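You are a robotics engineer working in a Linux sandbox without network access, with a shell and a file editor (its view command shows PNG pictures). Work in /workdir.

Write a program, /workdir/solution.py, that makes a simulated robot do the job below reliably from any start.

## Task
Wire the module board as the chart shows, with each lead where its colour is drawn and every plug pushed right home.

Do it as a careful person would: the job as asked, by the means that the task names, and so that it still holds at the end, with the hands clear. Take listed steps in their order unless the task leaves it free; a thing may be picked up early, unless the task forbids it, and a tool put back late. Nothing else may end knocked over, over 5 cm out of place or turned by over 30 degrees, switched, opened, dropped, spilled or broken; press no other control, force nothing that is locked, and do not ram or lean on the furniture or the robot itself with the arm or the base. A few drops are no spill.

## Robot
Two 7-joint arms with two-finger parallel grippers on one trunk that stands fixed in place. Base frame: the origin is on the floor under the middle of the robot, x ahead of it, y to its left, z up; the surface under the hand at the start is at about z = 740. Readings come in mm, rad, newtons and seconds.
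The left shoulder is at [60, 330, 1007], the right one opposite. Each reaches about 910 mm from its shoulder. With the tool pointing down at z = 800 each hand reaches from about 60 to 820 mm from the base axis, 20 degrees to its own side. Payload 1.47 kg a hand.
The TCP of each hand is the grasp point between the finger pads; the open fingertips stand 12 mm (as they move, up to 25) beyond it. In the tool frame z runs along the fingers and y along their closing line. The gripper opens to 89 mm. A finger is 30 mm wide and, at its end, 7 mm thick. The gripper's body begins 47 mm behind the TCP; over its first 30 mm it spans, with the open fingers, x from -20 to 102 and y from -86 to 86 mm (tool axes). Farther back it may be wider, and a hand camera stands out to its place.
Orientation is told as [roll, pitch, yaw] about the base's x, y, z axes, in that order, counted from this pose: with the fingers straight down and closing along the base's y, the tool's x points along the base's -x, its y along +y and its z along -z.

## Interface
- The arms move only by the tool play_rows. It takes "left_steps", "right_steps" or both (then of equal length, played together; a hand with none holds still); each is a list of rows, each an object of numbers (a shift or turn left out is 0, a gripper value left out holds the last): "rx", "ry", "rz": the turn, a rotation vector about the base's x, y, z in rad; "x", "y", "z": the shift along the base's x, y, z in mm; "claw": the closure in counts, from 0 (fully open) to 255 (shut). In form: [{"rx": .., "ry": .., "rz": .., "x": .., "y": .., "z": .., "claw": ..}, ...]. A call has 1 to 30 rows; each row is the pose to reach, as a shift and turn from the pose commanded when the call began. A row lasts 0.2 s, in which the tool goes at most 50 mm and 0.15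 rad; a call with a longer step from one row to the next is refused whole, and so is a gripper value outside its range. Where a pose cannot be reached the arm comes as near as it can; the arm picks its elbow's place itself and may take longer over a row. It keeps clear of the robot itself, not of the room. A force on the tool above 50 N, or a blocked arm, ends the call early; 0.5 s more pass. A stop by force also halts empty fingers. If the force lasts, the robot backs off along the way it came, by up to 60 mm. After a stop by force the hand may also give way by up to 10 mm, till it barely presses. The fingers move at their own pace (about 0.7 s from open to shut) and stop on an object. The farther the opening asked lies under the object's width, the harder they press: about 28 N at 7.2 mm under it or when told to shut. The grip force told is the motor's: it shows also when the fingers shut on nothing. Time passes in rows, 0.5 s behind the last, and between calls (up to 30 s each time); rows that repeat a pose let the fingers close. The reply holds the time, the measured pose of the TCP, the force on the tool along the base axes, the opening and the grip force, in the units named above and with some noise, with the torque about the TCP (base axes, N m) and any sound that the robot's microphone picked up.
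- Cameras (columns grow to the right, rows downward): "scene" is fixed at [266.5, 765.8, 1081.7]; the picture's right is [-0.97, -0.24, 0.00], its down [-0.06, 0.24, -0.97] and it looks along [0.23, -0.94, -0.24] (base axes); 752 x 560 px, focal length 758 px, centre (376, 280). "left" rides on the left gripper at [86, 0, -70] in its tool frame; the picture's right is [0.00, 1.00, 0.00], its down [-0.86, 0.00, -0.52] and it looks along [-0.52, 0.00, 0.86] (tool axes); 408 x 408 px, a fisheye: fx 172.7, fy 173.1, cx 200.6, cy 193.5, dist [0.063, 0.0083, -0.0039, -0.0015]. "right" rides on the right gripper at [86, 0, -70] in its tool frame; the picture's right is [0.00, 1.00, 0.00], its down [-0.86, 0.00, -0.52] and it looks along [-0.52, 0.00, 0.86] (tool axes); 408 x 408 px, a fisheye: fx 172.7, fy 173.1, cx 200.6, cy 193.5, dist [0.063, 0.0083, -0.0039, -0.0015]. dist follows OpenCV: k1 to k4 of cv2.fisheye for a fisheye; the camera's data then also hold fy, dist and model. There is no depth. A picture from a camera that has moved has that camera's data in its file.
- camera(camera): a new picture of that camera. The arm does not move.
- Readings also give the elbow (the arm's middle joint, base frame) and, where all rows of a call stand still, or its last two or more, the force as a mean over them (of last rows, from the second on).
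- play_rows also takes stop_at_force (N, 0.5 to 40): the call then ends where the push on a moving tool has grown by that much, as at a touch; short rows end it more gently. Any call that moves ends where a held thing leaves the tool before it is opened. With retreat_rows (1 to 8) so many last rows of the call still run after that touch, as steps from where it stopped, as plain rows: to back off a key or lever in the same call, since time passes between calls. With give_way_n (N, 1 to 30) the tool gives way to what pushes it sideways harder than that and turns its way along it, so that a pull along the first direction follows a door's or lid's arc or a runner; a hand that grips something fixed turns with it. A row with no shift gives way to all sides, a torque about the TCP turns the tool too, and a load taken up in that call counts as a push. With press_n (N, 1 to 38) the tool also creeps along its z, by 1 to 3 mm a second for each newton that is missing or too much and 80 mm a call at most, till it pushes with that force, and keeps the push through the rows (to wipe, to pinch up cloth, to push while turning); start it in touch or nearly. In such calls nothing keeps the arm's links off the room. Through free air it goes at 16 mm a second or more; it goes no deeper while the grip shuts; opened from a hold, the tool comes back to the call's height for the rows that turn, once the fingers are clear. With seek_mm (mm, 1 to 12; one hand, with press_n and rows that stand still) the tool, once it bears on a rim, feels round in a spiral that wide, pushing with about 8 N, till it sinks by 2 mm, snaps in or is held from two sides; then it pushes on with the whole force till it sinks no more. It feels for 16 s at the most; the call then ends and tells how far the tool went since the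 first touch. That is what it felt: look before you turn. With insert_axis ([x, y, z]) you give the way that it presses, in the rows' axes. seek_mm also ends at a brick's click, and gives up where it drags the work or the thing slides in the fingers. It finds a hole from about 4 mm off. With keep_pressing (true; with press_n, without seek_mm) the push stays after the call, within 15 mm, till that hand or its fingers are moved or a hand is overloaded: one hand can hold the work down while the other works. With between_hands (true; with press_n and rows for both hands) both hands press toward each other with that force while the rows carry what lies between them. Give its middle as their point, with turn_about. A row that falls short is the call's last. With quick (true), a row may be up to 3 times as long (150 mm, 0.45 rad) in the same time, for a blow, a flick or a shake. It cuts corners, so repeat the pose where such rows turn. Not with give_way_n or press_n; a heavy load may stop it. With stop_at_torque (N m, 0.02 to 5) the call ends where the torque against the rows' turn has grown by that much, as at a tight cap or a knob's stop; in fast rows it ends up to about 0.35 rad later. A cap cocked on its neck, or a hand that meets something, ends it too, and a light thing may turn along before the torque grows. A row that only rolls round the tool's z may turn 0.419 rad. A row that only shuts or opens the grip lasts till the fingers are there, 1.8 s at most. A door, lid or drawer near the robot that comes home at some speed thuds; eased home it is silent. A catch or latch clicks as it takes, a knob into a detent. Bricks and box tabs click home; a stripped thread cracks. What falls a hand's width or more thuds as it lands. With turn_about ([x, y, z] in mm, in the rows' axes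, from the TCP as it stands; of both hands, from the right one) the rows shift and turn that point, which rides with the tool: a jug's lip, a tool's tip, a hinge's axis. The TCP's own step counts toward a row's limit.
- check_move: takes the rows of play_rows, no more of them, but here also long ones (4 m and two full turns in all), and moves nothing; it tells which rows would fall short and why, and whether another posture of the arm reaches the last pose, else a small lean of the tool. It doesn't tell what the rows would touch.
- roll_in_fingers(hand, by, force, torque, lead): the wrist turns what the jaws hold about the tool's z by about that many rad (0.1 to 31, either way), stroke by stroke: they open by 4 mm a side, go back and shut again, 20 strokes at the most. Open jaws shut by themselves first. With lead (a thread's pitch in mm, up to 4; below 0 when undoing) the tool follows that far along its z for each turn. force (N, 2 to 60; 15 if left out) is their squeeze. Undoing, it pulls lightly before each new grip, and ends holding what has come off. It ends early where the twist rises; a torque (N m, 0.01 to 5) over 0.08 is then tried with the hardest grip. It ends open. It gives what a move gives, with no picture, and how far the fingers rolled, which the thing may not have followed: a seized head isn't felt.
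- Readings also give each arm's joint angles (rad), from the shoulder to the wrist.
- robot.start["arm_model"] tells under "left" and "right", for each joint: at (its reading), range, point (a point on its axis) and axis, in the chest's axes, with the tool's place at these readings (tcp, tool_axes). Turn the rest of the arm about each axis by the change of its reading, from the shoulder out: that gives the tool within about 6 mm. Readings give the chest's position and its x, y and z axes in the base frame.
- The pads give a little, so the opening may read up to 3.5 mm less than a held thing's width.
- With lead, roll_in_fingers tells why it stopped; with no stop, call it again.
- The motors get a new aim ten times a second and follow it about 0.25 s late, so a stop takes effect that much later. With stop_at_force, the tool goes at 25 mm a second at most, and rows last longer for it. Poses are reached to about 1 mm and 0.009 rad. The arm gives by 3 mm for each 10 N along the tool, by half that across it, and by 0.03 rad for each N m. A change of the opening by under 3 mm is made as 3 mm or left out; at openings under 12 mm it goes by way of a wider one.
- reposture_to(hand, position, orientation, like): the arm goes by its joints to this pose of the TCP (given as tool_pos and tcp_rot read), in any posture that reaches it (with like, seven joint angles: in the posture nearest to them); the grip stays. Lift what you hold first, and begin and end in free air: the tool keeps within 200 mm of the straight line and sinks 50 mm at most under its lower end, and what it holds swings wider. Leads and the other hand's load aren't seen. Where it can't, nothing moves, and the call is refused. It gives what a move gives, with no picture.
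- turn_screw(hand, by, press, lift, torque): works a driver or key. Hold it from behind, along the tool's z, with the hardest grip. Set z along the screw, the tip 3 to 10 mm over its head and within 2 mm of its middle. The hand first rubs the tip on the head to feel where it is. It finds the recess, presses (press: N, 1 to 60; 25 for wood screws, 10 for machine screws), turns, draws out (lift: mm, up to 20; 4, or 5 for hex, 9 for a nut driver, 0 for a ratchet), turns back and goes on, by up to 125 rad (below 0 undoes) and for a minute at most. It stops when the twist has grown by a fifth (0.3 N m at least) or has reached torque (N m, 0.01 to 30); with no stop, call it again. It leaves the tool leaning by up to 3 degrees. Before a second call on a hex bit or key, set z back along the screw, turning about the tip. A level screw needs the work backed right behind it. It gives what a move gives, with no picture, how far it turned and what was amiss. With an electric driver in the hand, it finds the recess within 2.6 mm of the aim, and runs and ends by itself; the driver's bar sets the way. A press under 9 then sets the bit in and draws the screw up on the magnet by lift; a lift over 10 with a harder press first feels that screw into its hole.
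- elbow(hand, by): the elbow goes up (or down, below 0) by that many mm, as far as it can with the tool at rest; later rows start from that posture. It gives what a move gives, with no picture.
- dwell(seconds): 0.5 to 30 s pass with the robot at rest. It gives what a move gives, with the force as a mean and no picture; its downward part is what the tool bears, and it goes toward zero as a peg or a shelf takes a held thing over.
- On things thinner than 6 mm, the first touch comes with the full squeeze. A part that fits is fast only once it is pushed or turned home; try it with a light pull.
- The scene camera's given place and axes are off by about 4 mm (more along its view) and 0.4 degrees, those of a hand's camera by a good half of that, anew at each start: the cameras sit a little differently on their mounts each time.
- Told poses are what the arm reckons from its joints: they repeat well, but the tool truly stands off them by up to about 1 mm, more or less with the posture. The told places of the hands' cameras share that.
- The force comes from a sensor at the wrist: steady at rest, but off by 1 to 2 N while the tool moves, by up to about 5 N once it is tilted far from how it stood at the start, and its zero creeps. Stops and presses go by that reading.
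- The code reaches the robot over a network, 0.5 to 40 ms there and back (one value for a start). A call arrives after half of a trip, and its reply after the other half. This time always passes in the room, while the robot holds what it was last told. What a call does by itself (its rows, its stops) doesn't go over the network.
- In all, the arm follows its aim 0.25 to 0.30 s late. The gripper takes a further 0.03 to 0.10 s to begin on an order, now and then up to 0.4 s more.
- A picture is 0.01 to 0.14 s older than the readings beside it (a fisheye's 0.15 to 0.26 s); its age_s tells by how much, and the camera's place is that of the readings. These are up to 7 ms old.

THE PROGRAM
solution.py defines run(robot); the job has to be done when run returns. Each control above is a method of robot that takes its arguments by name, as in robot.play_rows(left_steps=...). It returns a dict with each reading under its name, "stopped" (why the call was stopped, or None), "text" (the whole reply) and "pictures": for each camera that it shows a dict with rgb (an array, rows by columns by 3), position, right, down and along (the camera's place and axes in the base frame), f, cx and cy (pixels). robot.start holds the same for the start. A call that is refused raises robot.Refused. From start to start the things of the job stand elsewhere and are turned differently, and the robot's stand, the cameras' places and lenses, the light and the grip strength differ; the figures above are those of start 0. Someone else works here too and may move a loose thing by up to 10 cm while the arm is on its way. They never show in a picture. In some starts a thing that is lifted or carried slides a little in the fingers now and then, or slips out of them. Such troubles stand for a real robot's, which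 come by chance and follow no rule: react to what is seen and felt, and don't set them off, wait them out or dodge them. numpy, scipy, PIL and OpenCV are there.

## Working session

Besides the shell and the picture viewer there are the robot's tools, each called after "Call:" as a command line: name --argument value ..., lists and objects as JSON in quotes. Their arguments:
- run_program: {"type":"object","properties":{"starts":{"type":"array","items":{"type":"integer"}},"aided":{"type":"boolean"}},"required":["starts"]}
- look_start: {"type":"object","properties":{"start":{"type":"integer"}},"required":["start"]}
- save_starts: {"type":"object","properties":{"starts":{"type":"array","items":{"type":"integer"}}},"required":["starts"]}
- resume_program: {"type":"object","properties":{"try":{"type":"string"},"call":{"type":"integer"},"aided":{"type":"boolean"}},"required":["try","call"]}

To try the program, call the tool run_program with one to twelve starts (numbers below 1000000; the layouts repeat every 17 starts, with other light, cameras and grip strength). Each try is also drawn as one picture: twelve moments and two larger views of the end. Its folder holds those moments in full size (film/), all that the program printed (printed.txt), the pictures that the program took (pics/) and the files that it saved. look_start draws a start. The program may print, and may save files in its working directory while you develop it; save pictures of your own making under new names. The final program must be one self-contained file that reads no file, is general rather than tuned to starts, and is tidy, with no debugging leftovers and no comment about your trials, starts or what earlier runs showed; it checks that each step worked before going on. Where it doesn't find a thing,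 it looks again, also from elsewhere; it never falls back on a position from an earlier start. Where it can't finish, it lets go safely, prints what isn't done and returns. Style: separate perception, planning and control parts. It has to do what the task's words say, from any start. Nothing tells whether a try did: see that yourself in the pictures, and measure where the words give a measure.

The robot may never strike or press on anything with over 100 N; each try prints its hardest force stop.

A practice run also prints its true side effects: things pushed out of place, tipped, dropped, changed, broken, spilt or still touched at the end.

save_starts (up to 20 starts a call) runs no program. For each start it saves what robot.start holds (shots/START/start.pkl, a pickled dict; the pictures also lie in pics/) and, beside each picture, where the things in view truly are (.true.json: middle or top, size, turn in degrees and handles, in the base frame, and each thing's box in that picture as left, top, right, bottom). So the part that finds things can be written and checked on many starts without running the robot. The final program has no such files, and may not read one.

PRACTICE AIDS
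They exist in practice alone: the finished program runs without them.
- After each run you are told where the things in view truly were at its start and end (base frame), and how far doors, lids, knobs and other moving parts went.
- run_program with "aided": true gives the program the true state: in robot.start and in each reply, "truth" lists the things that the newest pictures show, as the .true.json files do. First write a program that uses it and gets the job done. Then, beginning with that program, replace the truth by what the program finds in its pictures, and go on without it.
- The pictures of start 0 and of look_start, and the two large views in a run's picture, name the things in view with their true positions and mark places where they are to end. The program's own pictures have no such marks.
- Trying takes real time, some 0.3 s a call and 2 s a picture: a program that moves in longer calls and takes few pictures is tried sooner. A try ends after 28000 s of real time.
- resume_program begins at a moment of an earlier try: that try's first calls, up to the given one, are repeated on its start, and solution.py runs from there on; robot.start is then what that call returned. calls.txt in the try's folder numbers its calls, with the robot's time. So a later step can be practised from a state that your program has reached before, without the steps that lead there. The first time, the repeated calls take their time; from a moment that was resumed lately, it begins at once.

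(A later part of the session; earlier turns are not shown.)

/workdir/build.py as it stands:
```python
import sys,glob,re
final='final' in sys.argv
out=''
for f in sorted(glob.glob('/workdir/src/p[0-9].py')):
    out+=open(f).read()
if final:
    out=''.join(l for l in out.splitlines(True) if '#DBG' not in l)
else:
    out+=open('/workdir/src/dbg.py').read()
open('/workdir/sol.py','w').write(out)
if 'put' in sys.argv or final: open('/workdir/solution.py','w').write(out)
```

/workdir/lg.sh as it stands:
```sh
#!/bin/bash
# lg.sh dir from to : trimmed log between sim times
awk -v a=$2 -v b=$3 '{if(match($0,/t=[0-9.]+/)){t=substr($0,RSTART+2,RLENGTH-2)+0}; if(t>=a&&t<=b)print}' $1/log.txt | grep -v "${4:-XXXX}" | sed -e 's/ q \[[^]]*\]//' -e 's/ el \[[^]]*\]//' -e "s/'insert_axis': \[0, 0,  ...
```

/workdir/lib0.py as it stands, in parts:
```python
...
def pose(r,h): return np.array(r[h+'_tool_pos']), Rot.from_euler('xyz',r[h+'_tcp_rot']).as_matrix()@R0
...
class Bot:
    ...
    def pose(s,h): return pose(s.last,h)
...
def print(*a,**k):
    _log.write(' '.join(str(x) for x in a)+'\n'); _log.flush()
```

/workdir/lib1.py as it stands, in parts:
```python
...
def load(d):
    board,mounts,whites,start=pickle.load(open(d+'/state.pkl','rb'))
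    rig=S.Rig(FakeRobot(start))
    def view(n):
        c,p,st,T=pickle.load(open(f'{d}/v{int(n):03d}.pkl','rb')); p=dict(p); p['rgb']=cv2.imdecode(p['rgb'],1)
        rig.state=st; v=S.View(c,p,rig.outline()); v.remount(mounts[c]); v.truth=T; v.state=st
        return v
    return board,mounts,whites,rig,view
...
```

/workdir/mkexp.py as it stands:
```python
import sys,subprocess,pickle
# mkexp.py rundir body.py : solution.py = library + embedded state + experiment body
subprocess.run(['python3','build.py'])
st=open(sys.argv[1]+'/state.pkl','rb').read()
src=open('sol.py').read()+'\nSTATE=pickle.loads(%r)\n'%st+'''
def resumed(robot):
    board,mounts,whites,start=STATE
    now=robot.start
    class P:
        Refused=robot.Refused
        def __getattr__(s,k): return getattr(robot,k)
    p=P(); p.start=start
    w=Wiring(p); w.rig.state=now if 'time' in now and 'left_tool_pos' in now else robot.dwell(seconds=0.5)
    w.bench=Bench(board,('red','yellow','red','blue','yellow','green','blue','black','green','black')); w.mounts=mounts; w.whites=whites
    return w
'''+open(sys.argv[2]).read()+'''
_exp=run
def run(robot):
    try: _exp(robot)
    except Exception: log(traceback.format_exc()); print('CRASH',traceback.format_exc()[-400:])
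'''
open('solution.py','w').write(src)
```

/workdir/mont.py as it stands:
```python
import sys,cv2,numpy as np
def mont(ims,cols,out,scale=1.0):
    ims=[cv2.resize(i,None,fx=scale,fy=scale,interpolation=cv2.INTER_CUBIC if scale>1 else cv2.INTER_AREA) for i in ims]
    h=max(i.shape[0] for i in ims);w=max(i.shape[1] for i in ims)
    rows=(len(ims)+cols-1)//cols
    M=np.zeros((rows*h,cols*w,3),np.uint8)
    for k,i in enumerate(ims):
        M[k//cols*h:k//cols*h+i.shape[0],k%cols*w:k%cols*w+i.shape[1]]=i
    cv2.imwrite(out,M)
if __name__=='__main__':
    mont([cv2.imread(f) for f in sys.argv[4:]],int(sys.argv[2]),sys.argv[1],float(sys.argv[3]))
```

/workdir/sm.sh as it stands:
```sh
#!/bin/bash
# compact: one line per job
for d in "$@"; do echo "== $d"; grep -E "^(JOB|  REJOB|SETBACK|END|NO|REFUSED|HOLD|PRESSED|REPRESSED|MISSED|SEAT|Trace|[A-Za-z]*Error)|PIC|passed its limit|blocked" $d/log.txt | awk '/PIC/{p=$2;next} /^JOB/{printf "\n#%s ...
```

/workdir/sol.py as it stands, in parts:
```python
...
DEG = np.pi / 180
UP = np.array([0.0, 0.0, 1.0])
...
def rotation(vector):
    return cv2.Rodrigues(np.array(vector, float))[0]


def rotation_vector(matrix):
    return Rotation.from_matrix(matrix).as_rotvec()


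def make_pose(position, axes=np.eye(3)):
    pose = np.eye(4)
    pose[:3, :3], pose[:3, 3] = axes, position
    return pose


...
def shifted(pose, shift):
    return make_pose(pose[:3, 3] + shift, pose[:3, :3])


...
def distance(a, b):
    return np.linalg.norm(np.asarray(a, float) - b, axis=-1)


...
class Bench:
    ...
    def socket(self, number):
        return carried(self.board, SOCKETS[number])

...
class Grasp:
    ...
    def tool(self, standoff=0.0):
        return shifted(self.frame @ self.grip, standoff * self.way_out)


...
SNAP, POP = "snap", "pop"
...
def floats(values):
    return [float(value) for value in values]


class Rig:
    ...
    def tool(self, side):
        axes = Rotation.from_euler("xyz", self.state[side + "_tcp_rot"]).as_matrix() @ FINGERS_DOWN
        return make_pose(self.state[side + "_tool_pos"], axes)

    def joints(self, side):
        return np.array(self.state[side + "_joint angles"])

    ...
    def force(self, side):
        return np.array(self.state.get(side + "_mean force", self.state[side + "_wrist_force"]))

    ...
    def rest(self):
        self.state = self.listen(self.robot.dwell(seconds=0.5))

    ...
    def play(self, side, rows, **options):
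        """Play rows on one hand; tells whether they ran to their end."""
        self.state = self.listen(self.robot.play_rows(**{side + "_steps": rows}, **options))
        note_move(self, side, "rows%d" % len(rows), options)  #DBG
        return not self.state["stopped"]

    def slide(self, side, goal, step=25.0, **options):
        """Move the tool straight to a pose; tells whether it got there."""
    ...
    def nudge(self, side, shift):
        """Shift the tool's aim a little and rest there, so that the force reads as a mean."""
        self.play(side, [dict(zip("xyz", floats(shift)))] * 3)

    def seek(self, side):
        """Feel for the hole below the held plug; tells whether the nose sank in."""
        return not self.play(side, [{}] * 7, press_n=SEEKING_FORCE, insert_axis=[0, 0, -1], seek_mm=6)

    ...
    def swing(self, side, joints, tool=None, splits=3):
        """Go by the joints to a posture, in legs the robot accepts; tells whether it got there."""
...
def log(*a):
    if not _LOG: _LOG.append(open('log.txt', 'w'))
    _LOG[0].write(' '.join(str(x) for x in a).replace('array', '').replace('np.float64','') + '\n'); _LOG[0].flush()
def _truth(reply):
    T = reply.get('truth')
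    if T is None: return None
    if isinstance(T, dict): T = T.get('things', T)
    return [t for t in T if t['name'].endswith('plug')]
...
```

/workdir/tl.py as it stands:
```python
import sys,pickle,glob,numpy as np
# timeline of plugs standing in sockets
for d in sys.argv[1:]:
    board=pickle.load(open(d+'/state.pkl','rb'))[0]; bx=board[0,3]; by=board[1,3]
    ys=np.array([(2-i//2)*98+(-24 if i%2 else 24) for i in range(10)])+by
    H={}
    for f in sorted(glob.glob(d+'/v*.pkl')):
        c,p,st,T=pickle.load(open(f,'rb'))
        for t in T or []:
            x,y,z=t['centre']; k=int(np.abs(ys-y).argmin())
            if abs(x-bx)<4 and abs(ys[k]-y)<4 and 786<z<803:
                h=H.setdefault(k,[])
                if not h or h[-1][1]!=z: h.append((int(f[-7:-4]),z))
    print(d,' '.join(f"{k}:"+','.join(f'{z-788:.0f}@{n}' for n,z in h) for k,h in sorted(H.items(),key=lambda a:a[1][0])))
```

```bash
cd /workdir && cat > pf.py <<'E'
import sys,re
for d in sys.argv[1:]:
    out=[];prev=None;mx=0
    for l in open(d+'/log.txt'):
        m=re.search(r' rows(\d+) \[.*?\] F \[(.*?)\]',l)
        if m:
            F=[float(x) for x in m.group(2).split()]
            if 'heard: snap' in l: out.append('%.0f'%prev[2] if m.group(1)=='3' else 'sk')
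            prev=F; mx=max(mx,F[2])
        if l.startswith('PRESSED'):
            if 'False True' in l: out.append('(%.0f)'%mx)
            mx=0
    print(d[-8:],' '.join(out))
E
python3 pf.py runs/016*;  W=250 ./sm.sh runs/016_start1 runs/016_start2
```

```text
6_start1 25 21 27 14 26 14 25 13
6_start2 (29) 29 (31) 12 (31) (30) 13 (30) (29)
6_start3 27 24 13 29 16 28 16 27 (30) 27 17 15
6_start5 25 14 27 (31) 15 (28) (32) 21 14 (29) (30) (29) (31) (30) (31) 14 (29) 7
== runs/016_start1

#14 t=68 yellow [-112 -111 -29] h-25 p-0 l lean30 d0 a0 r0 o30 -> 4 f-0 turn-156 c4.2 |OK True [0.1 1.1 -1.8]
#19 t=126 yellow [-92 -41 -29] h-131 p-0 l lean30 d0 a0 r0 o30 -> 1 f15 turn-34 c3.9 |OK True [-0.5 1 -1.6]
#24 t=173 blue [-136 39 21] h-32 p25 l lean30 d5 a0 r0 o30 -> 3 f-15 turn-163 c4.9 |MISSED [0.2 0.2 0.2] |SETBACK the plug is not between the fingers
#28 t=198 red [-159 196 -29] h-11 p-0 l lean30 d0 a0 r0 o30 -> 0 f15 turn-154 c4.9 |OK True [-1.1 0.8 -2.5]
#33 t=253 red [-85 236 -22] h-176 p25 l lean30 d5 a0 r0 o30 -> 2 f-0 turn-4 c0.4 |SETBACK the plug is held back
#37 t=274 red [-85 237 -22] h-179 p25 l lean30 d5 a0 r0 o30 -> 2 f-0 turn-1 c2.8 |REFUSED left [0.28 0.1 -0.03 2.74 0.43 -0.38 -0.19] |OK True [1.6 0.7 -1.4]
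#42 t=322 green [-151 -212 -29] h-10 p-0 r lean30 d0 a0 r0 o30 -> 8 f30 turn-140 c4.7 |OK True [-0.4 0.4 -1.2]
#47 t=377 green [-84 -164 -22] h-174 p26 l lean30 d5 a0 r0 o30 -> 5 f15 turn9 c0.5 |OK True [1.2 1.2 -1.8]
#52 t=429 black [-113 124 -29] h6 p-0 l lean30 d0 a0 r0 o30 -> 7 f-0 turn173 c5.7 |OK True [-0.3 0.7 -1.7]
#59 t=489 black [-150 -28 -29] h139 p-0 r lean30 d0 a0 r0 o30 -> 9 f-0 turn41 c1.9 |OK True [0.2 0.9 2 ]
#64 t=539 blue [-146 -43 49] h6 p49 r lean36 d5 a0 r0 o30 -> 3 f15 turn-171 c7.8 |SETBACK the plug is not where it was
#67 t=559 blue [-124 4 -29] h103 p-0 l lean30 d0 a0 r0 o30 -> 3 f-15 turn62 c5.3 |MISSED [1.3 -1.2 8.8] |SETBACK the plug is not between the fingers
#71 t=581 blue [-142 -39 36] h3 p45 r lean36 d5 a0 r0 o30 -> 3 f15 turn-168 c11.6 |SETBACK the plug is not where it was |NO WAY right [482 98 890] 0 |NO WAY left [481 -160 890] 0
#81 t=625 blue [-123 6 -29] h140 p-0 l lean30 d0 a0 r0 o30 -> 6 f-0 turn40 c4.6 |MISSED [-0 -0.3 9.6] |SETBACK the plug is not between the fingers
#85 t=658 blue [-150 -47 51] h-68 p-29 l lean30 d5 a0 r0 o30 -> 3 f-0 turn-112 c13.2 |SETBACK the plug is not where it was
#88 t=670 blue [-130 1 -29] h114 p-0 r lean14 d0 a0 r0 o30 -> 6 f-0 turn66 c7.1 |MISSED [1.1 -0.1 10.2] |SETBACK the plug is not between the fingers
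#92 t=691 blue [-142 -34 36] h-1 p44 r lean36 d5 a0 r0 o30 -> 6 f-15 turn-194 c19.5 |SETBACK the plug is not where it was |NO WAY right [482 98 890] 0 |NO WAY left [481 -160 890] 0
#102 t=732 blue [-123 7 -29] h141 p-0 l lean30 d0 a0 r0 o30 -> 6 f-0 turn39 c7.1 |MISSED [0.3 -0.1 9.9] |SETBACK the plug is not between the fingers
#106 t=766 blue [-143 -38 36] h1 p43 r lean36 d5 a0 r0 o30 -> 6 f-15 turn-197 c23.5 |SETBACK the plug is not where it was |NO WAY right [482 98 890] 0 |NO WAY left [481 -160 890] 0
#116 t=810 blue [-124 7 -29] h141 p-0 r lean30 d0 a0 FLIP r0 o30 -> 6 f-0 turn39 c26.4 |MISSED [0 -0.3 9.6] |SETBACK the plug is not between the fingers
#120 t=850 blue [-152 -39 51] h106 p40 l lean30 d5 a0 r0 o30 -> 3 f-0 turn74 c25.0 |SETBACK the plug is not where it was |NO WAY left [481 -160 890] 0
#130 t=884 blue [-123 8 -29] h140 p-0 r lean30 d0 a0 FLIP r0 o30 -> 6 f-0 turn40 c32.9 |MISSED [0.7 -0.3 9.2] |SETBACK the plug is not between the fingers
#134 t=925 blue [-150 -42 53] h-71 p-35 l lean30 d0 a0 r16 o30 -> 6 f-0 turn-121 c32.3 |SETBACK the plug is not where it was |NO WAY left [481 -160 890] 0
#144 t=966 blue [-127 6 -29] h101 p-0 r lean30 d0 a0 r0 o30 -> 6 f-0 turn79 c7.8 |MISSED [1.3 -0.4 10.6] |SETBACK the plug is not between the fingers
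#148 t=994 blue [-151 -42 53] h-72 p-36 r lean30 d0 a0 r16 o30 -> 6 f-0 turn-120 c35.9 |SETBACK the plug is not where it was
#151 t=1010 blue [-128 7 -29] h100 p-0 r lean30 d0 a0 FLIP r0 o30 -> 6 f-0 turn80 c38.8 |MISSED [0.8 -0.7 10.7] |SETBACK the plug is not between the fingers
#155 t=1040 blue [-153 -38 51] h106 p40 l lean30 d5 a0 r0 o30 -> 3 f-0 turn74 c37.0 |SETBACK the plug is not where it was |NO WAY left [481 -160 890] 0
#165 t=1079 blue [-123 9 -29] h141 p-0 l lean30 d0 a0 r0 o30 -> 6 f-0 turn39 c45.6 |MISSED [0.3 -0.4 8.9] |SETBACK the plug is not between the fingers
#169 t=1103 blue [-147 -45 48] h9 p47 l lean30 d2 a0 FLIP r14 o30 -> 6 f15 turn-160 c44.4 |SETBACK the plug is not where it was
#174 t=1127 blue [-132 4 -29] h115 p-0 l lean-50 d0 a7 r0 o30 -> None f-45 [-200 4 -24] turn20 c10.7 |MISSED [-0.1 0 6.8] |SETBACK the plug is not between the fingers |END real=857

== runs/016_start2

#14 t=68 blue [-122 34 -29] h30 p-0 l lean30 d0 a0 r0 o30 -> 6 f0 turn150 c4.1 |PRESSED False True [-1.3 0 4.3] |FORCESTOP t=139.5 rows3
#19 t=146 blue [-109 -12 -29] h112 p-0 l lean30 d0 a0 r0 o30 -> 3 f-30 turn39 c2.1 |PRESSED False True [-1.2 -0.2 1.7] |SETBACK the plug did not find its socket
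#24 t=214 blue [-110 -9 -22] h97 p24 l lean30 d5 a0 r0 o30 -> 3 f0 turn83 c1.0 |REFUSED left [0.89 0.2 -0.04 2.61 0.96 -0.47 -0.71] |OK True [-0.7 -0.1 -2.3]
#29 t=262 red [-126 181 -29] h-10 p-0 l lean30 d0 a0 r0 o30 -> 0 f15 turn-155 c5.0 |PRESSED False True [-1.5 -1 4.5] |SETBACK the plug did not find its socket
#34 t=336 black [-131 133 -29] h-11 p-0 l lean30 d0 a0 r0 o30 -> 7 f0 turn192 c6.5 |PRESSED False True [-2 -0.2 5.1]
#39 t=499 black [-110 -142 -26] h-171 p19 r lean30 d2 a0 r0 o30 -> 9 f-15 turn-24 c1.5 |OK True [-0.8 -0.3 -1.2]
#44 t=548 green [-175 -177 -29] h4 p-0 r lean30 d0 a0 r0 o30 -> 8 f0 turn176 c5.4 |PRESSED False True [-1.6 -1.3 5 ] |SETBACK the plug did not find its socket
#49 t=625 red [-125 181 -25] h-13 p17 l lean30 d0 a0 r0 o30 -> 0 f15 turn-152 c4.9 |REFUSED left [0.6 0.48 0.22 3 0.98 -1.3 0.25] |REFUSED left [0.6 0.48 0.22 3 0.98 -1.3 0.25] |REFUSED left [0.6 0.48 0.22 3 0.98 -1.3 0.25] |REFUSED left [0.6 0.48 0.
#53 t=668 red [-122 179 -25] h-4 p20 l lean30 d2 a0 r0 o30 -> 0 f15 turn-160 c6.9 |REFUSED left [0.6 0.48 0.21 3 0.97 -1.3 0.24] |REFUSED left [0.6 0.48 0.21 3 0.97 -1.3 0.24] |REFUSED left [0.6 0.48 0.21 3 0.97 -1.3 0.24] |REFUSED left [0.6 0.48 0.2
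#57 t=707 red [-119 178 -25] h5 p22 l lean30 d0 a0 r0 o30 -> 0 f15 turn-170 c7.4 |REFUSED left [0.61 0.48 0.22 3 0.98 -1.3 0.25] |REFUSED left [0.61 0.48 0.22 3 0.98 -1.3 0.25] |REFUSED left [0.61 0.48 0.22 3 0.98 -1.3 0.25] |REFUSED left [0.61 0.48 
#61 t=746 red [-119 177 -25] h13 p22 l lean30 d2 a0 r19 o30 -> 0 f15 turn-170 c13.2 |REFUSED left [0.6 0.48 0.21 3 0.97 -1.3 0.24] |REFUSED left [0.6 0.48 0.21 3 0.97 -1.3 0.24] |REFUSED left [0.6 0.48 0.21 3 0.97 -1.3 0.24] |REFUSED left [0.6 0.48 0
#65 t=787 red [-117 177 -25] h17 p23 l lean30 d0 a0 r0 o30 -> 0 f15 turn-182 c7.8 |REFUSED left [0.6 0.48 0.22 3 0.98 -1.3 0.25] |REFUSED left [0.6 0.48 0.22 3 0.98 -1.3 0.25] |REFUSED left [0.6 0.48 0.22 3 0.98 -1.3 0.25] |REFUSED left [0.6 0.48 0.2
#69 t=828 red [-115 176 -25] h26 p22 l lean30 d0 a0 r0 o30 -> 0 f15 turn-190 c7.9 |REFUSED left [0.6 0.48 0.22 3 0.98 -1.3 0.25] |REFUSED left [0.6 0.48 0.22 3 0.98 -1.3 0.25] |REFUSED left [0.6 0.48 0.22 3 0.98 -1.3 0.25] |REFUSED left [0.6 0.48 0.2
#73 t=869 red [-114 175 -25] h33 p22 l lean30 d2 a0 r19 o30 -> 0 f15 turn-190 c19.5 |REFUSED left [0.6 0.48 0.21 3 0.97 -1.3 0.24] |REFUSED left [0.6 0.48 0.21 3 0.97 -1.3 0.24] |REFUSED left [0.6 0.48 0.21 3 0.97 -1.3 0.24] |REFUSED left [0.6 0.48 0
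#77 t=914 red [-112 175 -24] h37 p22 l lean30 d0 a0 r0 o30 -> 0 f15 turn-202 c7.6 |REFUSED left [0.6 0.48 0.22 3 0.98 -1.31 0.25] |REFUSED left [0.6 0.48 0.22 3 0.98 -1.31 0.25] |REFUSED left [0.6 0.48 0.22 3 0.98 -1.31 0.25] |REFUSED left [0.6 0.48 
#81 t=964 red [-111 174 -24] h44 p21 l lean30 d0 a0 r0 o30 -> 0 f15 turn-209 c7.7 |REFUSED left [0.6 0.48 0.22 3 0.98 -1.3 0.25] |REFUSED left [0.6 0.48 0.22 3 0.98 -1.3 0.25] |REFUSED left [0.6 0.48 0.22 3 0.98 -1.3 0.25] |REFUSED left [0.6 0.48 0.2
#85 t=1016 red [-107 173 -25] h51 p21 l lean30 d2 a0 r19 o30 -> 0 f15 turn-209 c26.0 |NO WAY left [511 214 818] 1 |SETBACK no way to the plug
#88 t=1031 red [-107 173 -24] h51 p21 l lean30 d2 a0 r19 o30 -> 0 f15 turn-209 c28.0 |REFUSED left [0.6 0.48 0.21 3 0.97 -1.3 0.24] |REFUSED left [0.6 0.48 0.21 3 0.97 -1.3 0.24] |REFUSED left [0.6 0.48 0.21 3 0.97 -1.3 0.24] |REFUSED left [0.6 0.48 
#92 t=1083 red [-105 172 -24] h56 p21 l lean30 d2 a0 r0 o30 -> 0 f15 turn-221 c7.6 |REFUSED left [0.59 0.48 0.21 3 0.97 -1.3 0.24] |REFUSED left [0.59 0.48 0.21 3 0.97 -1.3 0.24] |REFUSED left [0.59 0.48 0.21 3 0.97 -1.3 0.24] |REFUSED left [0.59 0.4
#96 t=1135 red [-90 157 -29] h70 p-0 l lean30 d0 a0 r0 o30 -> 0 f30 turn-220 c6.2 |PRESSED False True [-0.1 -0.4 3.2] |SETBACK the plug did not find its socket |END real=1142
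```

```bash
cd /workdir && cat > pf.py <<'E'
import sys,re
for d in sys.argv[1:]:
    prev=None;mx=[0,0,0];job='';hold='';res=None;seek=''
    for l in open(d+'/log.txt'):
        if 'JOB' in l: job=' '.join(re.sub(r'\[.*?\]','',l).split()[2:]); job=re.sub(r' a0| r0| r-0| o30| lean30| c[\d.]+$','',job)
        if 'HOLD2' in l: hold=re.sub(r'\s+',' ',l[l.index('true')+5:].strip()); hold='g'+l.split()[2]+' '+hold; mx=[0,0,0]; res=None
        m=re.search(r' rows(\d+) \[(.*?)\] F \[(.*?)\]',l)
        if m:
            F=[float(x) for x in m.group(3).split()]
            if 'seek_mm' in l: seek=re.search(r'touch: (\[.*?\])',l).group(1) if 'touch:' in l else ''
            if 'heard: snap' in l and res is None: res=prev
            prev=F
            if F[2]>mx[2]: mx=F
        if l.startswith('PRESSED'):
            print(d[-2:],job,'|',hold,'|',seek,('SNAP' if res else 'no'),[round(v) for v in (res or mx)])
E
python3 pf.py runs/016* | sed -e 's/, / /g' -e 's/\[ /[/'
```

```text
t1 yellow h-25 p-0 l d0 -> 4 f-0 turn-156 | g14.0 [-0.1 0.6 1.2] tilt 1 | [-1.2 0.2 -10.3] SNAP [-2 1 25]
t1 yellow h-131 p-0 l d0 -> 1 f15 turn-34 | g14.0 [-0.3 -0.3 1. ] tilt 1 | [-0.9 -0.6 -6.7] SNAP [-5 0 21]
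t1 red h-11 p-0 l d0 -> 0 f15 turn-154 | g14.0 [-0.2 -0.4 1.2] tilt 0 | [-1.7 -0.3 -10.3] SNAP [-1 -1 27]
t1 red h-179 p25 l d5 -> 2 f-0 turn-1 | g18.8 [1.1 0.1 3.1] tilt 1 | [0.2 -0.7 -6.3] SNAP [-1 0 14]
t1 green h-10 p-0 r d0 -> 8 f30 turn-140 | g14.0 [1.3 0.4 -0.1] tilt 1 | [-1.0 -0.5 -6.4] SNAP [-2 -1 26]
t1 green h-174 p26 l d5 -> 5 f15 turn9 | g14.0 [-0.9 0.5 1.2] tilt 3 | [0.8 1.3 -11.5] SNAP [-4 1 14]
t1 black h6 p-0 l d0 -> 7 f-0 turn173 | g14.0 [0. 0.3 -0.1] tilt 0 | [-1.3 0.0 -9.8] SNAP [-3 2 25]
t1 black h139 p-0 r d0 -> 9 f-0 turn41 | g14.0 [2.9 -0.3 -0.2] tilt 4 | [0.6 0.4 -11.0] SNAP [-4 0 13]
t2 blue h30 p-0 l d0 -> 6 f0 turn150 | g14.0 [-0.1 0.2 -0.2] tilt 0 | [-1.6 -0.2 -9.6] no [-2 1 29]
t2 blue h112 p-0 l d0 -> 3 f-30 turn39 | g14.0 [-1.1 -0.4 -0.1] tilt 1 | [-0.9 0.7 -6.4] no [-2 1 31]
t2 blue h97 p24 l d5 -> 3 f0 turn83 | g19.6 [-1.5 -0.6 -0.7] tilt 3 | [-0.7 0.4 -6.2] SNAP [-1 -1 12]
t2 red h-10 p-0 l d0 -> 0 f15 turn-155 | g14.0 [0.8 0.1 -0.1] tilt 0 | [-2.4 -3.2 -13.1] no [0 -2 31]
t2 black h-11 p-0 l d0 -> 7 f0 turn192 | g14.0 [1.2 0.3 -0.8] tilt 0 | [-1.6 0.1 -9.5] no [-1 1 30]
t2 black h-171 p19 r d2 -> 9 f-15 turn-24 | g14.0 [-0.1 0.1 0.2] tilt 5 | [-1.4 0.6 -5.9] SNAP [-3 -1 13]
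t2 green h4 p-0 r d0 -> 8 f0 turn176 | g14.0 [0.5 0.1 -0.3] tilt 1 | [-2.2 -0.2 -12.2] no [-3 -1 30]
t2 red h70 p-0 l d0 -> 0 f30 turn-220 | g14.0 [-1.3 -0.2 0.9] tilt 1 | [-0.2 -0.2 -5.6] no [-1 -4 29]
t3 green h16 p-0 r d0 -> 8 f0 turn165 | g14.0 [0.5 -0.6 0.5] tilt 0 | [-1.1 -0.5 -9.9] SNAP [-2 -1 27]
t3 blue h-11 p-0 l d0 -> 3 f0 turn-169 | g14.0 [0.9 0.3 -0.5] tilt 1 | [-2.2 -0.3 -10.7] SNAP [-2 1 24]
t3 blue h179 p24 l d5 -> 6 f0 turn1 | g19.7 [-0.3 -0.6 1.2] tilt 2 | [-0.9 0.1 -6.5] SNAP [-2 1 13]
t3 yellow h15 p-0 l d0 -> 4 f0 turn-195 | g14.0 [0.1 -0.1 1. ] tilt 2 | [-0.7 -0.3 -8.9] SNAP [-1 0 29]
t3 yellow h176 p18 l d5 -> 1 f-15 turn-11 | g14.0 [1.1 0.4 0.3] tilt 4 | [0.7 -0.6 -11.6] SNAP [-2 0 16]
t3 black h-32 p-0 l d0 -> 7 f-15 turn197 | g14.0 [2.6 0.3 -0. ] tilt 1 | [-1.7 0.4 -10.0] SNAP [-1 0 28]
t3 black h3 p-11 r lean44 d0 a7 FLIP -> 9 f0 turn-183 | g14.3 [-1.6 0.1 0.3] tilt 171 | [3.4 -1.0 -4.7] no [-1 -1 9]
t3 black h168 p20 l d5 -> 9 f0 turn12 | g14.0 [1.1 0.2 0.8] tilt 2 | [-0.6 -0.2 -6.0] SNAP [-1 1 16]
t3 red h-21 p-0 l d0 -> 2 f0 turn-159 | g14.0 [1.2 -0.6 0. ] tilt 0 | [-1.0 0.0 -6.4] SNAP [-2 1 27]
t3 red h104 p-0 l d0 -> 0 f-30 turn46 | g14.0 [0.2 0.4 -0. ] tilt 0 | [-2.1 3.5 -14.4] no [-1 -1 30]
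t3 green h-177 p-0 l d0 -> 5 f15 turn12 | g14.0 [1. -0.8 0.2] tilt 1 | [-1.0 -0.5 -7.0] SNAP [-2 1 17]
t3 green h-142 p16 l d5 -> 8 f0 turn-38 | g14.3 [3.3 -0.7 -0.6] tilt 4 | [-2.7 -0.2 -8.0] SNAP [-2 3 15]
t5 blue h-5 p-0 r d0 -> 3 f0 turn-175 | g13.9 [0.5 0.7 1. ] tilt 0 | [-0.6 0.1 -6.3] SNAP [-3 -2 25]
t5 blue h175 p24 r d5 -> 6 f0 turn5 | g19.5 [0. 0.4 -0.8] tilt 3 | [-0.9 -0.1 -5.4] SNAP [-3 0 14]
t5 yellow h-11 p-0 r d0 -> 4 f0 turn-169 | g13.9 [0.9 0.4 1.3] tilt 0 | [-1.1 0.1 -6.6] SNAP [-3 -1 27]
t5 yellow h-135 p-0 l lean14 d0 -> 1 f15 turn-30 | g13.9 [-0.7 0.4 1.1] tilt 0 | [-0.8 -0.5 -6.7] no [-5 1 31]
t5 green h2 p-0 r d0 -> 8 f0 turn178 | g13.9 [-0.4 -0.1 0.2] tilt 1 | [-1.1 0.4 -6.6] no [-1 1 28]
t5 red h-36 p-0 l d0 -> 0 f-15 turn-159 | g13.9 [-1. 0.9 -0.5] tilt 1 | [-2.5 1.4 -10.6] no [-3 1 32]
t5 red h-45 p21 l d5 -> 0 f15 turn-120 | g13.9 [-1.3 0.3 -0.2] tilt 4 | [-0.9 -0.9 -5.9] SNAP [-5 1 21]
t5 red h-174 p28 l d5 -> 2 f0 turn-6 | g19.5 [-0.2 -0. 2.1] tilt 2 | [1.1 0.1 -11.5] SNAP [-4 1 14]
t5 black h-15 p-0 r d0 -> 7 f0 turn195 | g13.9 [0.3 0.5 1.5] tilt 0 | [-0.9 0.0 -6.8] no [-2 -1 29]
t5 black h13 p21 l d5 -> 7 f-15 turn152 | g13.9 [-0.3 0.1 1.1] tilt 6 | [0.2 0.2 -13.0] no [-4 2 30]
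t5 green h-14 p-0 r d0 -> 8 f0 turn-166 | g13.9 [0.5 0.6 0.1] tilt 0 | [-0.8 -0.2 -6.3] no [-3 0 29]
t5 green h29 p-0 r d0 -> 8 f-15 turn136 | g14.5 [-0.5 0.6 -0.3] tilt 0 | [-1.9 0.8 -10.3] no [-2 0 31]
t5 black h-32 p-0 r d0 -> 7 f15 turn-133 | g13.9 [0.3 0.4 0.8] tilt 0 | [-1.3 -0.6 -10.0] no [-2 0 30]
t5 black h18 p-0 l d0 -> 7 f0 turn162 | g13.9 [1.7 -0. -0.1] tilt 0 | [-1.5 -0.5 -9.7] no [-4 2 31]
t5 black h128 p11 r lean14 d5 -> 9 f-30 turn22 | g13.9 [1.8 0.4 0.1] tilt 12 | [1.0 -3.5 -6.3] no [-4 0 28]
```

```bash
cd /workdir && head -3 runs/016_start5/calls.txt; awk '/ 9[0-9]\.[0-9]| 10[0-4]\.[0-9]/' runs/016_start5/calls.txt | cut -c1-100 | head -20; ./lg.sh runs/016_start5 93 104
```

```text
1 1.4 s play_rows
2 3.0 s play_rows
3 4.0 s dwell
64 90.9 s play_rows
65 92.6 s reposture_to
66 94.7 s reposture_to
67 96.4 s reposture_to
68 97.8 s reposture_to
69 99.2 s reposture_to
70 100.2 s reposture_to
71 101.2 s reposture_to
72 102.2 s dwell
73 102.3 s camera
74 103.3 s dwell
75 104.7 s play_rows
 t=94.7 r swing [470.3 -10.3 831.1] F [0.5 0.4 -1.1] g13.9 dq0.07 
 t=96.4 r swing [455.4 22.6 837.2] F [0. 0.8 -1.1] g13.9 dq0.06 
 t=97.8 r swing [449.5 35.8 837.9] F [0. 0.6 -1.] g13.9 dq0.03 
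 t=99.2 r swing [447.7 39.6 835.8] F [0.1 0.8 -1.] g13.9 dq0.04 
 t=100.2 r swing [572.9 23.5 852.7] F [-0.2 0.6 -1.1] g13.9 dq0.01 
 t=101.2 r swing [628. 23.7 834.7] F [-0.6 0.3 -1.4] g13.9 dq0.01 
 PIC 17 right
 HOLD2 g13.9 est [0. -0. 0.] [0. 0.] m0.00 true [0.5 0.7 1.] tilt 0
```

```bash
cd /workdir && awk '/ 34[5-9]\.[0-9]| 35[0-2]\.[0-9]/' runs/016_start5/calls.txt | cut -c1-100; cat > x2.py <<'E'
def run(robot):
    w=resumed(robot); rig=w.rig; side='right'; top=rig.tool(side); j0=rig.joints(side)
    sock=w.bench.socket(8)
    def truth():
        T=_truth(robot.camera(camera='scene')); q=min((t for t in T if t['name']=='green plug'),key=lambda t:distance(t['centre'],sock+[0,0,20])); return (q['centre'],q.get('tilt'))
    def tr(tag,pic=False):
        t=rig.tool(side); s=rig.state
        txt='|'.join(l for l in s['text'].split('\n') if 'heard' in l)[:110]
        log('X',tag,(t[:3,3]-top[:3,3]).round(1),(rotation_vector(t[:3,:3]@top[:3,:3].T)/DEG).round(1),'F',rig.force(side).round(1),'T',s[side+'_wrist_torque'][:2],truth() if pic else '',txt)
    def turned(pose,point,deg):
        R=rotation([0,deg*DEG,0]); return make_pose(point+R@(pose[:3,3]-point),R@pose[:3,:3])
    for pre,gain in ((3,0),(0,0.15),(5,0),(1.5,0),(0,0)):
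        start=turned(shifted(top,-14.5*UP),sock,pre)
        rig.swing(side,j0,shifted(start,14.5*UP)); rig.rest(); idle=rig.force(side); tr('TOP %s %s'%(pre,gain),True)
        rig.slide(side,start,step=4,stop_at_force=6); rig.seek(side); tr('seek')
        p0=rig.tool(side); aim=np.zeros(6); n=rig.sounds[SNAP]
        for k in range(18):
            f=rig.force(side)-idle
            if rig.sounds[SNAP]>n or f[2]>38: break
            d=np.r_[np.clip(0.25*f[:2],-1.5,1.5),-2.5,0,gain*3.2*DEG,0]
            d[:3]+=np.cross(d[3:],rig.tool(side)[:3,3]-(sock-[0,0,6]))
            aim+=d
            rig.play(side,[dict(zip(('x','y','z','rx','ry','rz'),floats(d)))]*3)
            if k%2==1 or rig.sounds[SNAP]>n: tr(' push')
        log('X  last force',f.round(1)); tr(' end',True)
        now=rig.tool(side); d=np.r_[now[:3,3]-p0[:3,3],0,0,0]-aim
        rig.play(side,[dict(zip(('x','y','z','rx','ry','rz'),floats(d*t))) for t in (0.3,0.6,0.9,0.9,0.9)]); tr(' eased')
        for k in range(16):
            f=rig.force(side)-idle
            if rig.tool(side)[2,3]>top[2,3]-15: break
            rig.nudge(side,np.r_[np.clip(0.25*f[:2],-1.5,1.5),2.5])
E
python3 mkexp.py runs/016_start5 x2.py
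```

```text
256 345.8 s reposture_to
257 347.0 s reposture_to
258 348.0 s reposture_to
259 349.0 s dwell
260 349.0 s camera
261 350.1 s dwell
262 351.4 s play_rows
```

Call:
resume_program --try "016_start5" --call 261 --aided true

```text
start 5: the program ran to its end; ended at 477 s after 101 calls; force stops 0; side effects: wt green lead a is still touched; picture: runs/017_start5/film.png
truly, at the start (base frame, mm): red lead middle [419.0, 220.0, 743.0]; red plug middle [515.0, 180.0, 747.0], turned -126.0 degrees; red plug middle [488.0, 143.0, 747.0], turned -126.0 degrees; yellow lead middle [424.0, -142.0, 743.0]; yellow plug middle [527.0, -139.0, 747.0], turned -101.0 degrees; yellow plug middle [518.0, -184.0, 747.0], turned -101.0 degrees; green lead middle [463.0, -281.0, 743.0]; green plug middle [562.0, -255.0, 747.0], turned -88.0 degrees; green plug middle [564.0, -300.0, 747.0], turned -88.0 degrees; black lead middle [430.0, 65.0, 743.0]; black plug middle [532.0, 63.0, 747.0], turned -105.0 degrees; black plug middle [521.0, 18.0, 747.0], turned -105.0 degrees; blue lead middle [415.0, -41.0, 743.0]; blue plug middle [517.0, -28.0, 747.0], turned -95.0 degrees; blue plug middle [513.0, -73.0, 747.0], turned -95.0 degrees
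truly, at the end (base frame, mm): red lead middle [419.0, 220.0, 743.0]; red plug middle [515.0, 180.0, 747.0], turned -126.0 degrees; red plug middle [488.0, 143.0, 747.0], turned -126.0 degrees; yellow lead middle [685.0, 51.0, 855.0]; yellow plug middle [652.0, 122.0, 788.0], turned -167.0 degrees; yellow plug middle [652.0, -26.0, 788.0], turned 90.0 degrees; green lead middle [697.0, -274.0, 839.0]; green plug middle [651.0, -222.0, 807.0], turned 90.0 degrees; green plug middle [640.0, -314.0, 757.0], turned 78.0 degrees; black lead middle [431.0, 69.0, 743.0]; black plug middle [532.0, 63.0, 747.0], turned -105.0 degrees; black plug middle [523.0, 21.0, 747.0], turned -107.0 degrees; blue lead middle [696.0, -47.0, 858.0]; blue plug middle [652.0, -124.0, 788.0], turned 137.0 degrees; blue plug middle [652.0, 24.0, 788.0], turned 90.0 degrees; spacer pillar middle [447.0, 475.0, 762.0], turned -90.0 degrees
```

```bash
cd /workdir && grep "^X" runs/017*/log.txt | sed -e 's/  */ /g' -e 's/\[ /[/g' -e 's/ \]/]/g' -e 's/, / /g' | cut -c3-150
```

```text
TOP 3 0 [2.3 -0.4 1.1] [-0.2 2.7 0.] F [0. 0.4 -1.2] T [-0.01 -0.09] ([654.0 -223.0 820.0] 3) 
seek [0.3 0.2 -27.] [0.2 -0. -0.1] F [-1.8 -0. 5.6] T [-0.03 -0.04] 
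push [-0.1 0.2 -27.2] [0.3 -0.5 -0.1] F [-2. 0.1 6.8] T [-0.02 -0.21] 
push [-0.5 -0.1 -27.9] [0.4 -1.2 -0.1] F [-3. -0. 12.8] T [-0.02 -0.27] 
push [-0.5 0.2 -32.2] [0.3 -1. -0.] F [-1. 0.6 10.6] T [-0.07 -0.32] heard: snap
last force [-1. 0.2 11.8]
end [-0.5 0.2 -32.2] [0.3 -1. -0.] F [-1. 0.6 10.6] T [-0.07 -0.32] ([652.0 -222.0 788.0] 1) heard: snap
eased [-0.1 0.2 -31.9] [0.3 -0.3 -0.1] F [2.2 1. 0.8] T [-0.01 -0.29] 
TOP 0 0.15 [-0.1 -0.1 -0.6] [0.2 0.1 -0.1] F [0. 0.1 -1.] T [0.01 -0.08] ([652.0 -223.0 819.0] 1) 
seek [-1.1 0.4 -27.7] [-0.1 -1.7 -0.1] F [-2. 0.4 4.6] T [0.0 -0.1] 
push [-0.8 0.3 -27.5] [0.1 -1.3 -0.2] F [-3.3 -0.3 7.6] T [-0.05 -0.13] 
push [-0.3 0.3 -28.1] [-0. -0.9 -0.4] F [-4. -0.4 13.1] T [-0.03 -0.28] 
push [-0.1 0.6 -31.9] [0.1 -0.5 -0.5] F [-0.2 0. 10.4] T [-0.11 -0.28] heard: snap
last force [-0.2 -0.1 11.4]
end [-0.1 0.6 -31.9] [0.1 -0.5 -0.5] F [-0.2 0. 10.4] T [-0.11 -0.28] ([652.0 -222.0 788.0] 0) heard: snap
eased [-0.4 0.5 -32.] [0.1 -1.1 -0.1] F [-0.8 0.3 2.1] T [-0.04 -0.04] 
TOP 5 0 [3.7 -0.1 1.9] [-0.1 5. -0.2] F [0.1 0.4 -1.1] T [0.0 -0.07] ([654.0 -223.0 820.0] 5) 
seek [-0.3 0.9 -27.5] [-0.1 -0.9 -0.9] F [-1.9 0.7 6.7] T [-0.02 -0.08] 
push [-0.7 0.9 -27.7] [-0.1 -1.5 -0.9] F [-1.5 0.4 6.6] T [-0.04 -0.19] 
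push [-0.9 0.9 -28.4] [-0.1 -2.1 -1.] F [-4.3 -0.2 13.8] T [-0.03 -0.29] 
push [-1. 0.9 -32.5] [-0.1 -1.9 -1.] F [0.3 -0.4 10.3] T [-0.05 -0.2] heard: snap
last force [0.2 -0.8 11.4]
end [-1. 0.9 -32.5] [-0.1 -1.9 -1.] F [0.3 -0.4 10.3] T [-0.05 -0.2] ([651.0 -222.0 788.0] 1) heard: snap
eased [-0.5 0.9 -32.2] [-0.1 -1.1 -0.8] F [0.1 0.5 1.9] T [-0.02 -0.15] 
TOP 1.5 0 [0.9 0.2 0.6] [0.1 1.5 0.2] F [0.2 0.7 -1.1] T [-0.03 -0.09] ([652.0 -223.0 820.0] 2) 
seek [0.3 0.5 -27.3] [-0. -0.6 -0.4] F [-1.6 0.3 4.8] T [-0.01 -0.09] 
push [-0.1 0.5 -27.6] [0.1 -1.1 -0.4] F [-1.8 -0.1 6.3] T [-0.02 -0.21] 
push [-0.7 0.6 -28.3] [0.1 -1.8 -0.3] F [-2.5 0. 12.8] T [-0.02 -0.33] 
push [-0.4 0.5 -32.5] [0.1 -1.7 -0.4] F [0. 0.5 9.4] T [-0.01 -0.27] heard: snap
last force [-0.2 -0.2 10.4]
end [-0.4 0.5 -32.5] [0.1 -1.7 -0.4] F [0. 0.5 9.4] T [-0.01 -0.27] ([652.0 -222.0 788.0] 1) heard: snap
eased [0.1 0.5 -32.2] [-0. -0.9 -0.4] F [0.1 0.4 1.7] T [-0.02 -0.19] 
TOP 0 0 [-0.1 0.3 -0.2] [-0.1 -0.1 0.2] F [0.2 0.5 -1.] T [-0.01 -0.06] ([652.0 -222.0 819.0] 1) 
seek [-0.3 -0.2 -27.5] [0.7 -1.4 0.3] F [-0.5 1. 3.8] T [-0.02 -0.11] 
push [-0.6 -0.1 -27.8] [0.7 -1.9 0.2] F [-3.6 0.2 7.7] T [-0.05 -0.14] 
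push [-1.1 -0.3 -28.7] [0.7 -2.7 0.2] F [-2.2 0.4 13.3] T [-0.02 -0.28] 
push [-1. -0.1 -32.9] [0.7 -2.9 0.3] F [0.4 0.8 13.2] T [-0.08 -0.37] heard: snap
last force [0.2 0.3 14.2]
end [-1. -0.1 -32.9] [0.7 -2.9 0.3] F [0.4 0.8 13.2] T [-0.08 -0.37] ([651.0 -222.0 788.0] 2) heard: snap
eased [-0.5 0.1 -32.4] [0.7 -1.8 0.3] F [1.7 0.8 2.2] T [-0.02 -0.21] 
```

```bash
cd /workdir && sed -i 's/for pre,gain in .*/for pre,gain in ((0,0),(0,0)):/; s/if k%2==1 or rig.sounds\[SNAP\]>n: tr(.* push.)/tr(" push",k%2==1)/' x2.py && python3 mkexp.py runs/016_start5 x2.py
```

```text
(no output)
```

Call:
resume_program --try "016_start5" --call 261 --aided true

```text
start 5: the program ran to its end; ended at 406 s after 54 calls; force stops 0; side effects: wt green lead a is still touched; picture: runs/018_start5/film.png
truly, at the start (base frame, mm): red lead middle [419.0, 220.0, 743.0]; red plug middle [515.0, 180.0, 747.0], turned -126.0 degrees; red plug middle [488.0, 143.0, 747.0], turned -126.0 degrees; yellow lead middle [424.0, -142.0, 743.0]; yellow plug middle [527.0, -139.0, 747.0], turned -101.0 degrees; yellow plug middle [518.0, -184.0, 747.0], turned -101.0 degrees; green lead middle [463.0, -281.0, 743.0]; green plug middle [562.0, -255.0, 747.0], turned -88.0 degrees; green plug middle [564.0, -300.0, 747.0], turned -88.0 degrees; black lead middle [430.0, 65.0, 743.0]; black plug middle [532.0, 63.0, 747.0], turned -105.0 degrees; black plug middle [521.0, 18.0, 747.0], turned -105.0 degrees; blue lead middle [415.0, -41.0, 743.0]; blue plug middle [517.0, -28.0, 747.0], turned -95.0 degrees; blue plug middle [513.0, -73.0, 747.0], turned -95.0 degrees
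truly, at the end (base frame, mm): red lead middle [419.0, 220.0, 743.0]; red plug middle [515.0, 180.0, 747.0], turned -126.0 degrees; red plug middle [488.0, 143.0, 747.0], turned -126.0 degrees; yellow lead middle [685.0, 51.0, 855.0]; yellow plug middle [652.0, 122.0, 788.0], turned -167.0 degrees; yellow plug middle [652.0, -26.0, 788.0], turned 90.0 degrees; green lead middle [697.0, -274.0, 840.0]; green plug middle [652.0, -222.0, 809.0], turned 90.0 degrees; green plug middle [638.0, -314.0, 757.0], turned 79.0 degrees; black lead middle [431.0, 69.0, 743.0]; black plug middle [532.0, 63.0, 747.0], turned -105.0 degrees; black plug middle [523.0, 21.0, 747.0], turned -107.0 degrees; blue lead middle [696.0, -47.0, 858.0]; blue plug middle [652.0, -124.0, 788.0], turned 137.0 degrees; blue plug middle [652.0, 24.0, 788.0], turned 90.0 degrees; spacer pillar middle [447.0, 475.0, 762.0], turned -90.0 degrees
```

```bash
cd /workdir && grep "^X" runs/018*/log.txt | sed -e 's/  */ /g' -e 's/\[ /[/g' -e 's/ \]/]/g' -e 's/, / /g' | cut -c3-150
```

```text
TOP 0 0 [0. 0. 0.] [0. 0. 0.] F [0. 0.4 -1.1] T [-0.03 -0.08] ([652.0 -222.0 820.0] 1) 
seek [-1. 0.4 -27.7] [-0.2 -1.8 -0.4] F [-2.2 -0.2 4.9] T [-0.03 -0.11] 
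push [-1.1 0.4 -27.8] [-0.2 -2.1 -0.4] F [-2.1 0. 4.] T [-0.03 -0.08] 
push [-1.3 0.4 -28.] [-0.1 -2.4 -0.4] F [-1.5 0.2 7.4] T [-0.04 -0.11] ([651.0 -222.0 793.0] 2) 
push [-1.4 0.4 -28.1] [-0.1 -2.6 -0.4] F [-2.7 0. 10.5] T [-0.04 -0.15] 
push [-1.9 0.5 -28.2] [-0. -3. -0.4] F [-2.6 -0.1 13.7] T [-0.03 -0.2] ([651.0 -222.0 793.0] 3) 
push [-1.9 0.5 -28.3] [-0. -3.2 -0.5] F [-3.7 -0.3 16.7] T [-0.03 -0.25] 
push [-2. 0.5 -28.6] [0.1 -3.7 -0.4] F [-3.3 -0.2 20.6] T [-0.02 -0.36] ([651.0 -222.0 793.0] 3) 
push [-2.1 0.4 -28.8] [0.1 -4. -0.4] F [-2.6 0. 23.3] T [-0.02 -0.42] 
push [-2.1 0.5 -29.1] [0.1 -4.4 -0.7] F [-1.3 -0.5 25.6] T [-0.04 -0.48] ([651.0 -222.0 793.0] 3) 
push [-1.8 0.5 -29.5] [0.2 -4.5 -0.5] F [-3.1 0.2 28.4] T [-0.02 -0.57] 
push [-1.3 0.7 -35.] [0.1 -4.5 -0.4] F [1.2 0.1 25.8] T [-0.05 -0.53] ([651.0 -222.0 788.0] 1) heard: snap
last force [1.2 -0.3 27.]
end [-1.3 0.7 -35.] [0.1 -4.5 -0.4] F [1.2 0.1 25.8] T [-0.05 -0.53] ([651.0 -222.0 788.0] 1) heard: snap
eased [0. 0.9 -34.4] [-0.1 -2.7 -0.5] F [3.3 0.4 3.2] T [-0.01 -0.34] 
TOP 0 0 [-0.4 -0.4 0.2] [-0.2 0.1 0.2] F [-0.4 0.5 -0.9] T [-0.02 -0.1] ([651.0 -223.0 821.0] 3) 
seek [0.3 0.4 -29.4] [0.3 -2.8 -0.5] F [-0.9 0.3 4.9] T [-0.04 -0.13] 
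push [0.2 0.4 -29.4] [0.3 -3. -0.5] F [-1.4 0.2 2.8] T [-0.03 -0.15] 
push [0. 0.4 -29.6] [0.2 -3.3 -0.6] F [-3.5 -0.2 7.6] T [-0.05 -0.17] ([652.0 -222.0 793.0] 0) 
push [-0.3 0.5 -29.7] [0.3 -3.7 -0.6] F [-2.6 -0. 10.3] T [-0.04 -0.28] 
push [-0.5 0.4 -30.5] [0.3 -3.8 -0.4] F [-3.5 -0.2 12.9] T [-0.03 -0.28] ([652.0 -222.0 792.0] 1) 
push [-0.4 0.5 -34.8] [0.3 -3.8 -0.5] F [-0.4 0.4 9.7] T [-0.03 -0.28] heard: snap
last force [-0. -0.1 10.6]
end [-0.4 0.5 -34.8] [0.3 -3.8 -0.5] F [-0.4 0.4 9.7] T [-0.03 -0.28] ([652.0 -222.0 788.0] 0) heard: snap
eased [0. 0.6 -34.5] [0.2 -3. -0.5] F [-0.1 0.4 2.3] T [-0.06 -0.18] 
```

```bash
cd /workdir && python3 tl.py runs/016_start3 runs/016_start5 runs/016_start2 | cut -c1-200; ./lg.sh runs/016_start5 500 512 "swing\|SURVEY"
```

```text
runs/016_start3 8:0@18 3:0@32 6:0@37 4:0@42 1:0@47 7:0@52 9:0@62 2:0@67 0:3@72 5:0@83
runs/016_start5 3:0@18 6:0@23 4:0@28 1:0@33 0:2@48 2:0@53 7:1@83 9:0@88
runs/016_start2 6:9@18 3:0@28 7:2@38 9:0@43
 t=500.7 l rows3 [633.5 164.6 806.8] F [-2.15 0.64 4.69] g13.9 
 t=501.9 l rows3 [633.4 164.7 806.7] F [-3.77 0.46 9.26] g13.9 
 t=503.1 l rows3 [633.3 164.4 806.2] F [-3.47 0.61 11.43] g13.9 
 t=504.3 l rows3 [633.3 164.5 805.2] F [-5.06 1.15 14.67] g13.9 
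 t=505.4 l rows3 [633.1 164.4 803.3] F [-2.67 0.25 13.88] g13.9 
 t=506.6 l rows3 [633. 164.4 803.2] F [-4.41 0.67 17.34] g13.9 
 t=507.8 l rows3 [632.8 164.3 802.8] F [-4.95 1.47 21.24] g13.9 
 t=509.0 l rows3 [632.8 164.8 802.4] F [-4.03 1.01 23.39] g13.9 heard: snap
 t=510.2 l rows3 [633. 165. 802.6] F [3.59 -1.43 10.29] g13.9 
 t=511.4 l rows3 [633.1 165. 802.9] F [6.67 -2.46 3.9] g13.9 
PRESSED True True [-0.6 0.3 -0.4]
```

```bash
cd /workdir && ./lg.sh runs/016_start2 118 143 "swing\|SURVEY" | cut -c1-120 | awk 'NR%2==1 || /STOP|limit|PRESS/'; ./lg.sh runs/016_start3 122 151 "swing\|PIC\|SURVEY [byr]" ; python3 -c "
import pickle;s=pickle.load(open('runs/016_start2/state.pkl','rb'))[3];print(s['arm_model']['left']['range'])"
```

```text
 t=118.4 l rows3 [577. -23.7 807.7] F [6.83 -5.28 2.58] g14.0 
PRESSED False True [-1.3 0. 4.3]
 t=119.5 l rows3 [577.1 -24.1 807.8] F [5.25 -1.91 2.63] g14.0 
 t=121.9 l rows3 [577. -23.7 807.8] F [7.76 -5.75 1.04] g14.0 
 t=124.4 l rows2 [579.2 -21.9 808.2] F [1.1 -1.6 -0.2] g26.0 {'stop_at_force': 10} 
 t=127.8 l rows3 [578.3 -23.5 808.2] F [-1.75 -2.64 4.3] g14.4 
 t=130.1 l rows3 [578.1 -23.9 807.4] F [-3.53 -0.66 10.68] g14.4 
 t=132.4 l rows3 [577.6 -23.9 806.6] F [-2.51 -0.23 15.37] g14.4 
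 t=134.8 l rows3 [577.4 -24. 806.1] F [-3.18 0.42 20.88] g14.4 
 t=137.1 l rows3 [577.6 -24.1 805.7] F [-2.57 -0.19 26.44] g14.4 
 t=139.5 l rows3 [578.2 -23.8 801.5] F [-0.76 -1.07 29.68] g14.0 heard: snap|STOP the force on the tool passed its limit
 t=141.9 l rows2 [578. -23.8 811.9] F [0.95 -1.61 -0.67] g30.0 
SURVEY green [-20. -259. -17.] h-153 p40 m0.76 err [0.9 -1.6 -0.8] tilt 52
NO WAY right [432. 127. 890.] 0
NO WAY left [433. -133. 890.] 0
SURVEY green [-20. -258. -17.] h-153 p41 m0.77 err [0.4 -1. -0.3] tilt 52
JOB t=150 green [0. -172. 12.] h-180 p90 r lean30 d4 a-8 r0 o26 -> None f-45 [-200. -172. -24.] turn-45 c1.1
[[-3.05433, 3.05433], [-2.02458, 2.05949], [-3.05433, 3.05433], [-0.05236, 3.15905], [-3.05433, 3.05433], [-1.65806, 3.10669], [-3.05433, 3.05433]]
```

```bash
cd /workdir && python3 vw.py runs/016_start1 3 1.0 12 22 24 62 64 67 && cat vw.py | head -20
```

```text
import sys,pickle,cv2,numpy as np
from mont import mont
d=sys.argv[1]; cols=int(sys.argv[2]); sc=float(sys.argv[3]); ims=[]
for n in sys.argv[4:]:
    c,p,st,T=pickle.load(open(f'{d}/v{int(n):03d}.pkl','rb')); im=cv2.imdecode(p['rgb'],1)[...,::-1].copy()
    if c=='scene': im=cv2.resize(im,None,fx=408/560,fy=408/560,interpolation=cv2.INTER_AREA)
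    cv2.putText(im,n,(2,14),0,.5,(0,255,255)); ims.append(im)
mont(ims,cols,'v/m.png',sc)
```

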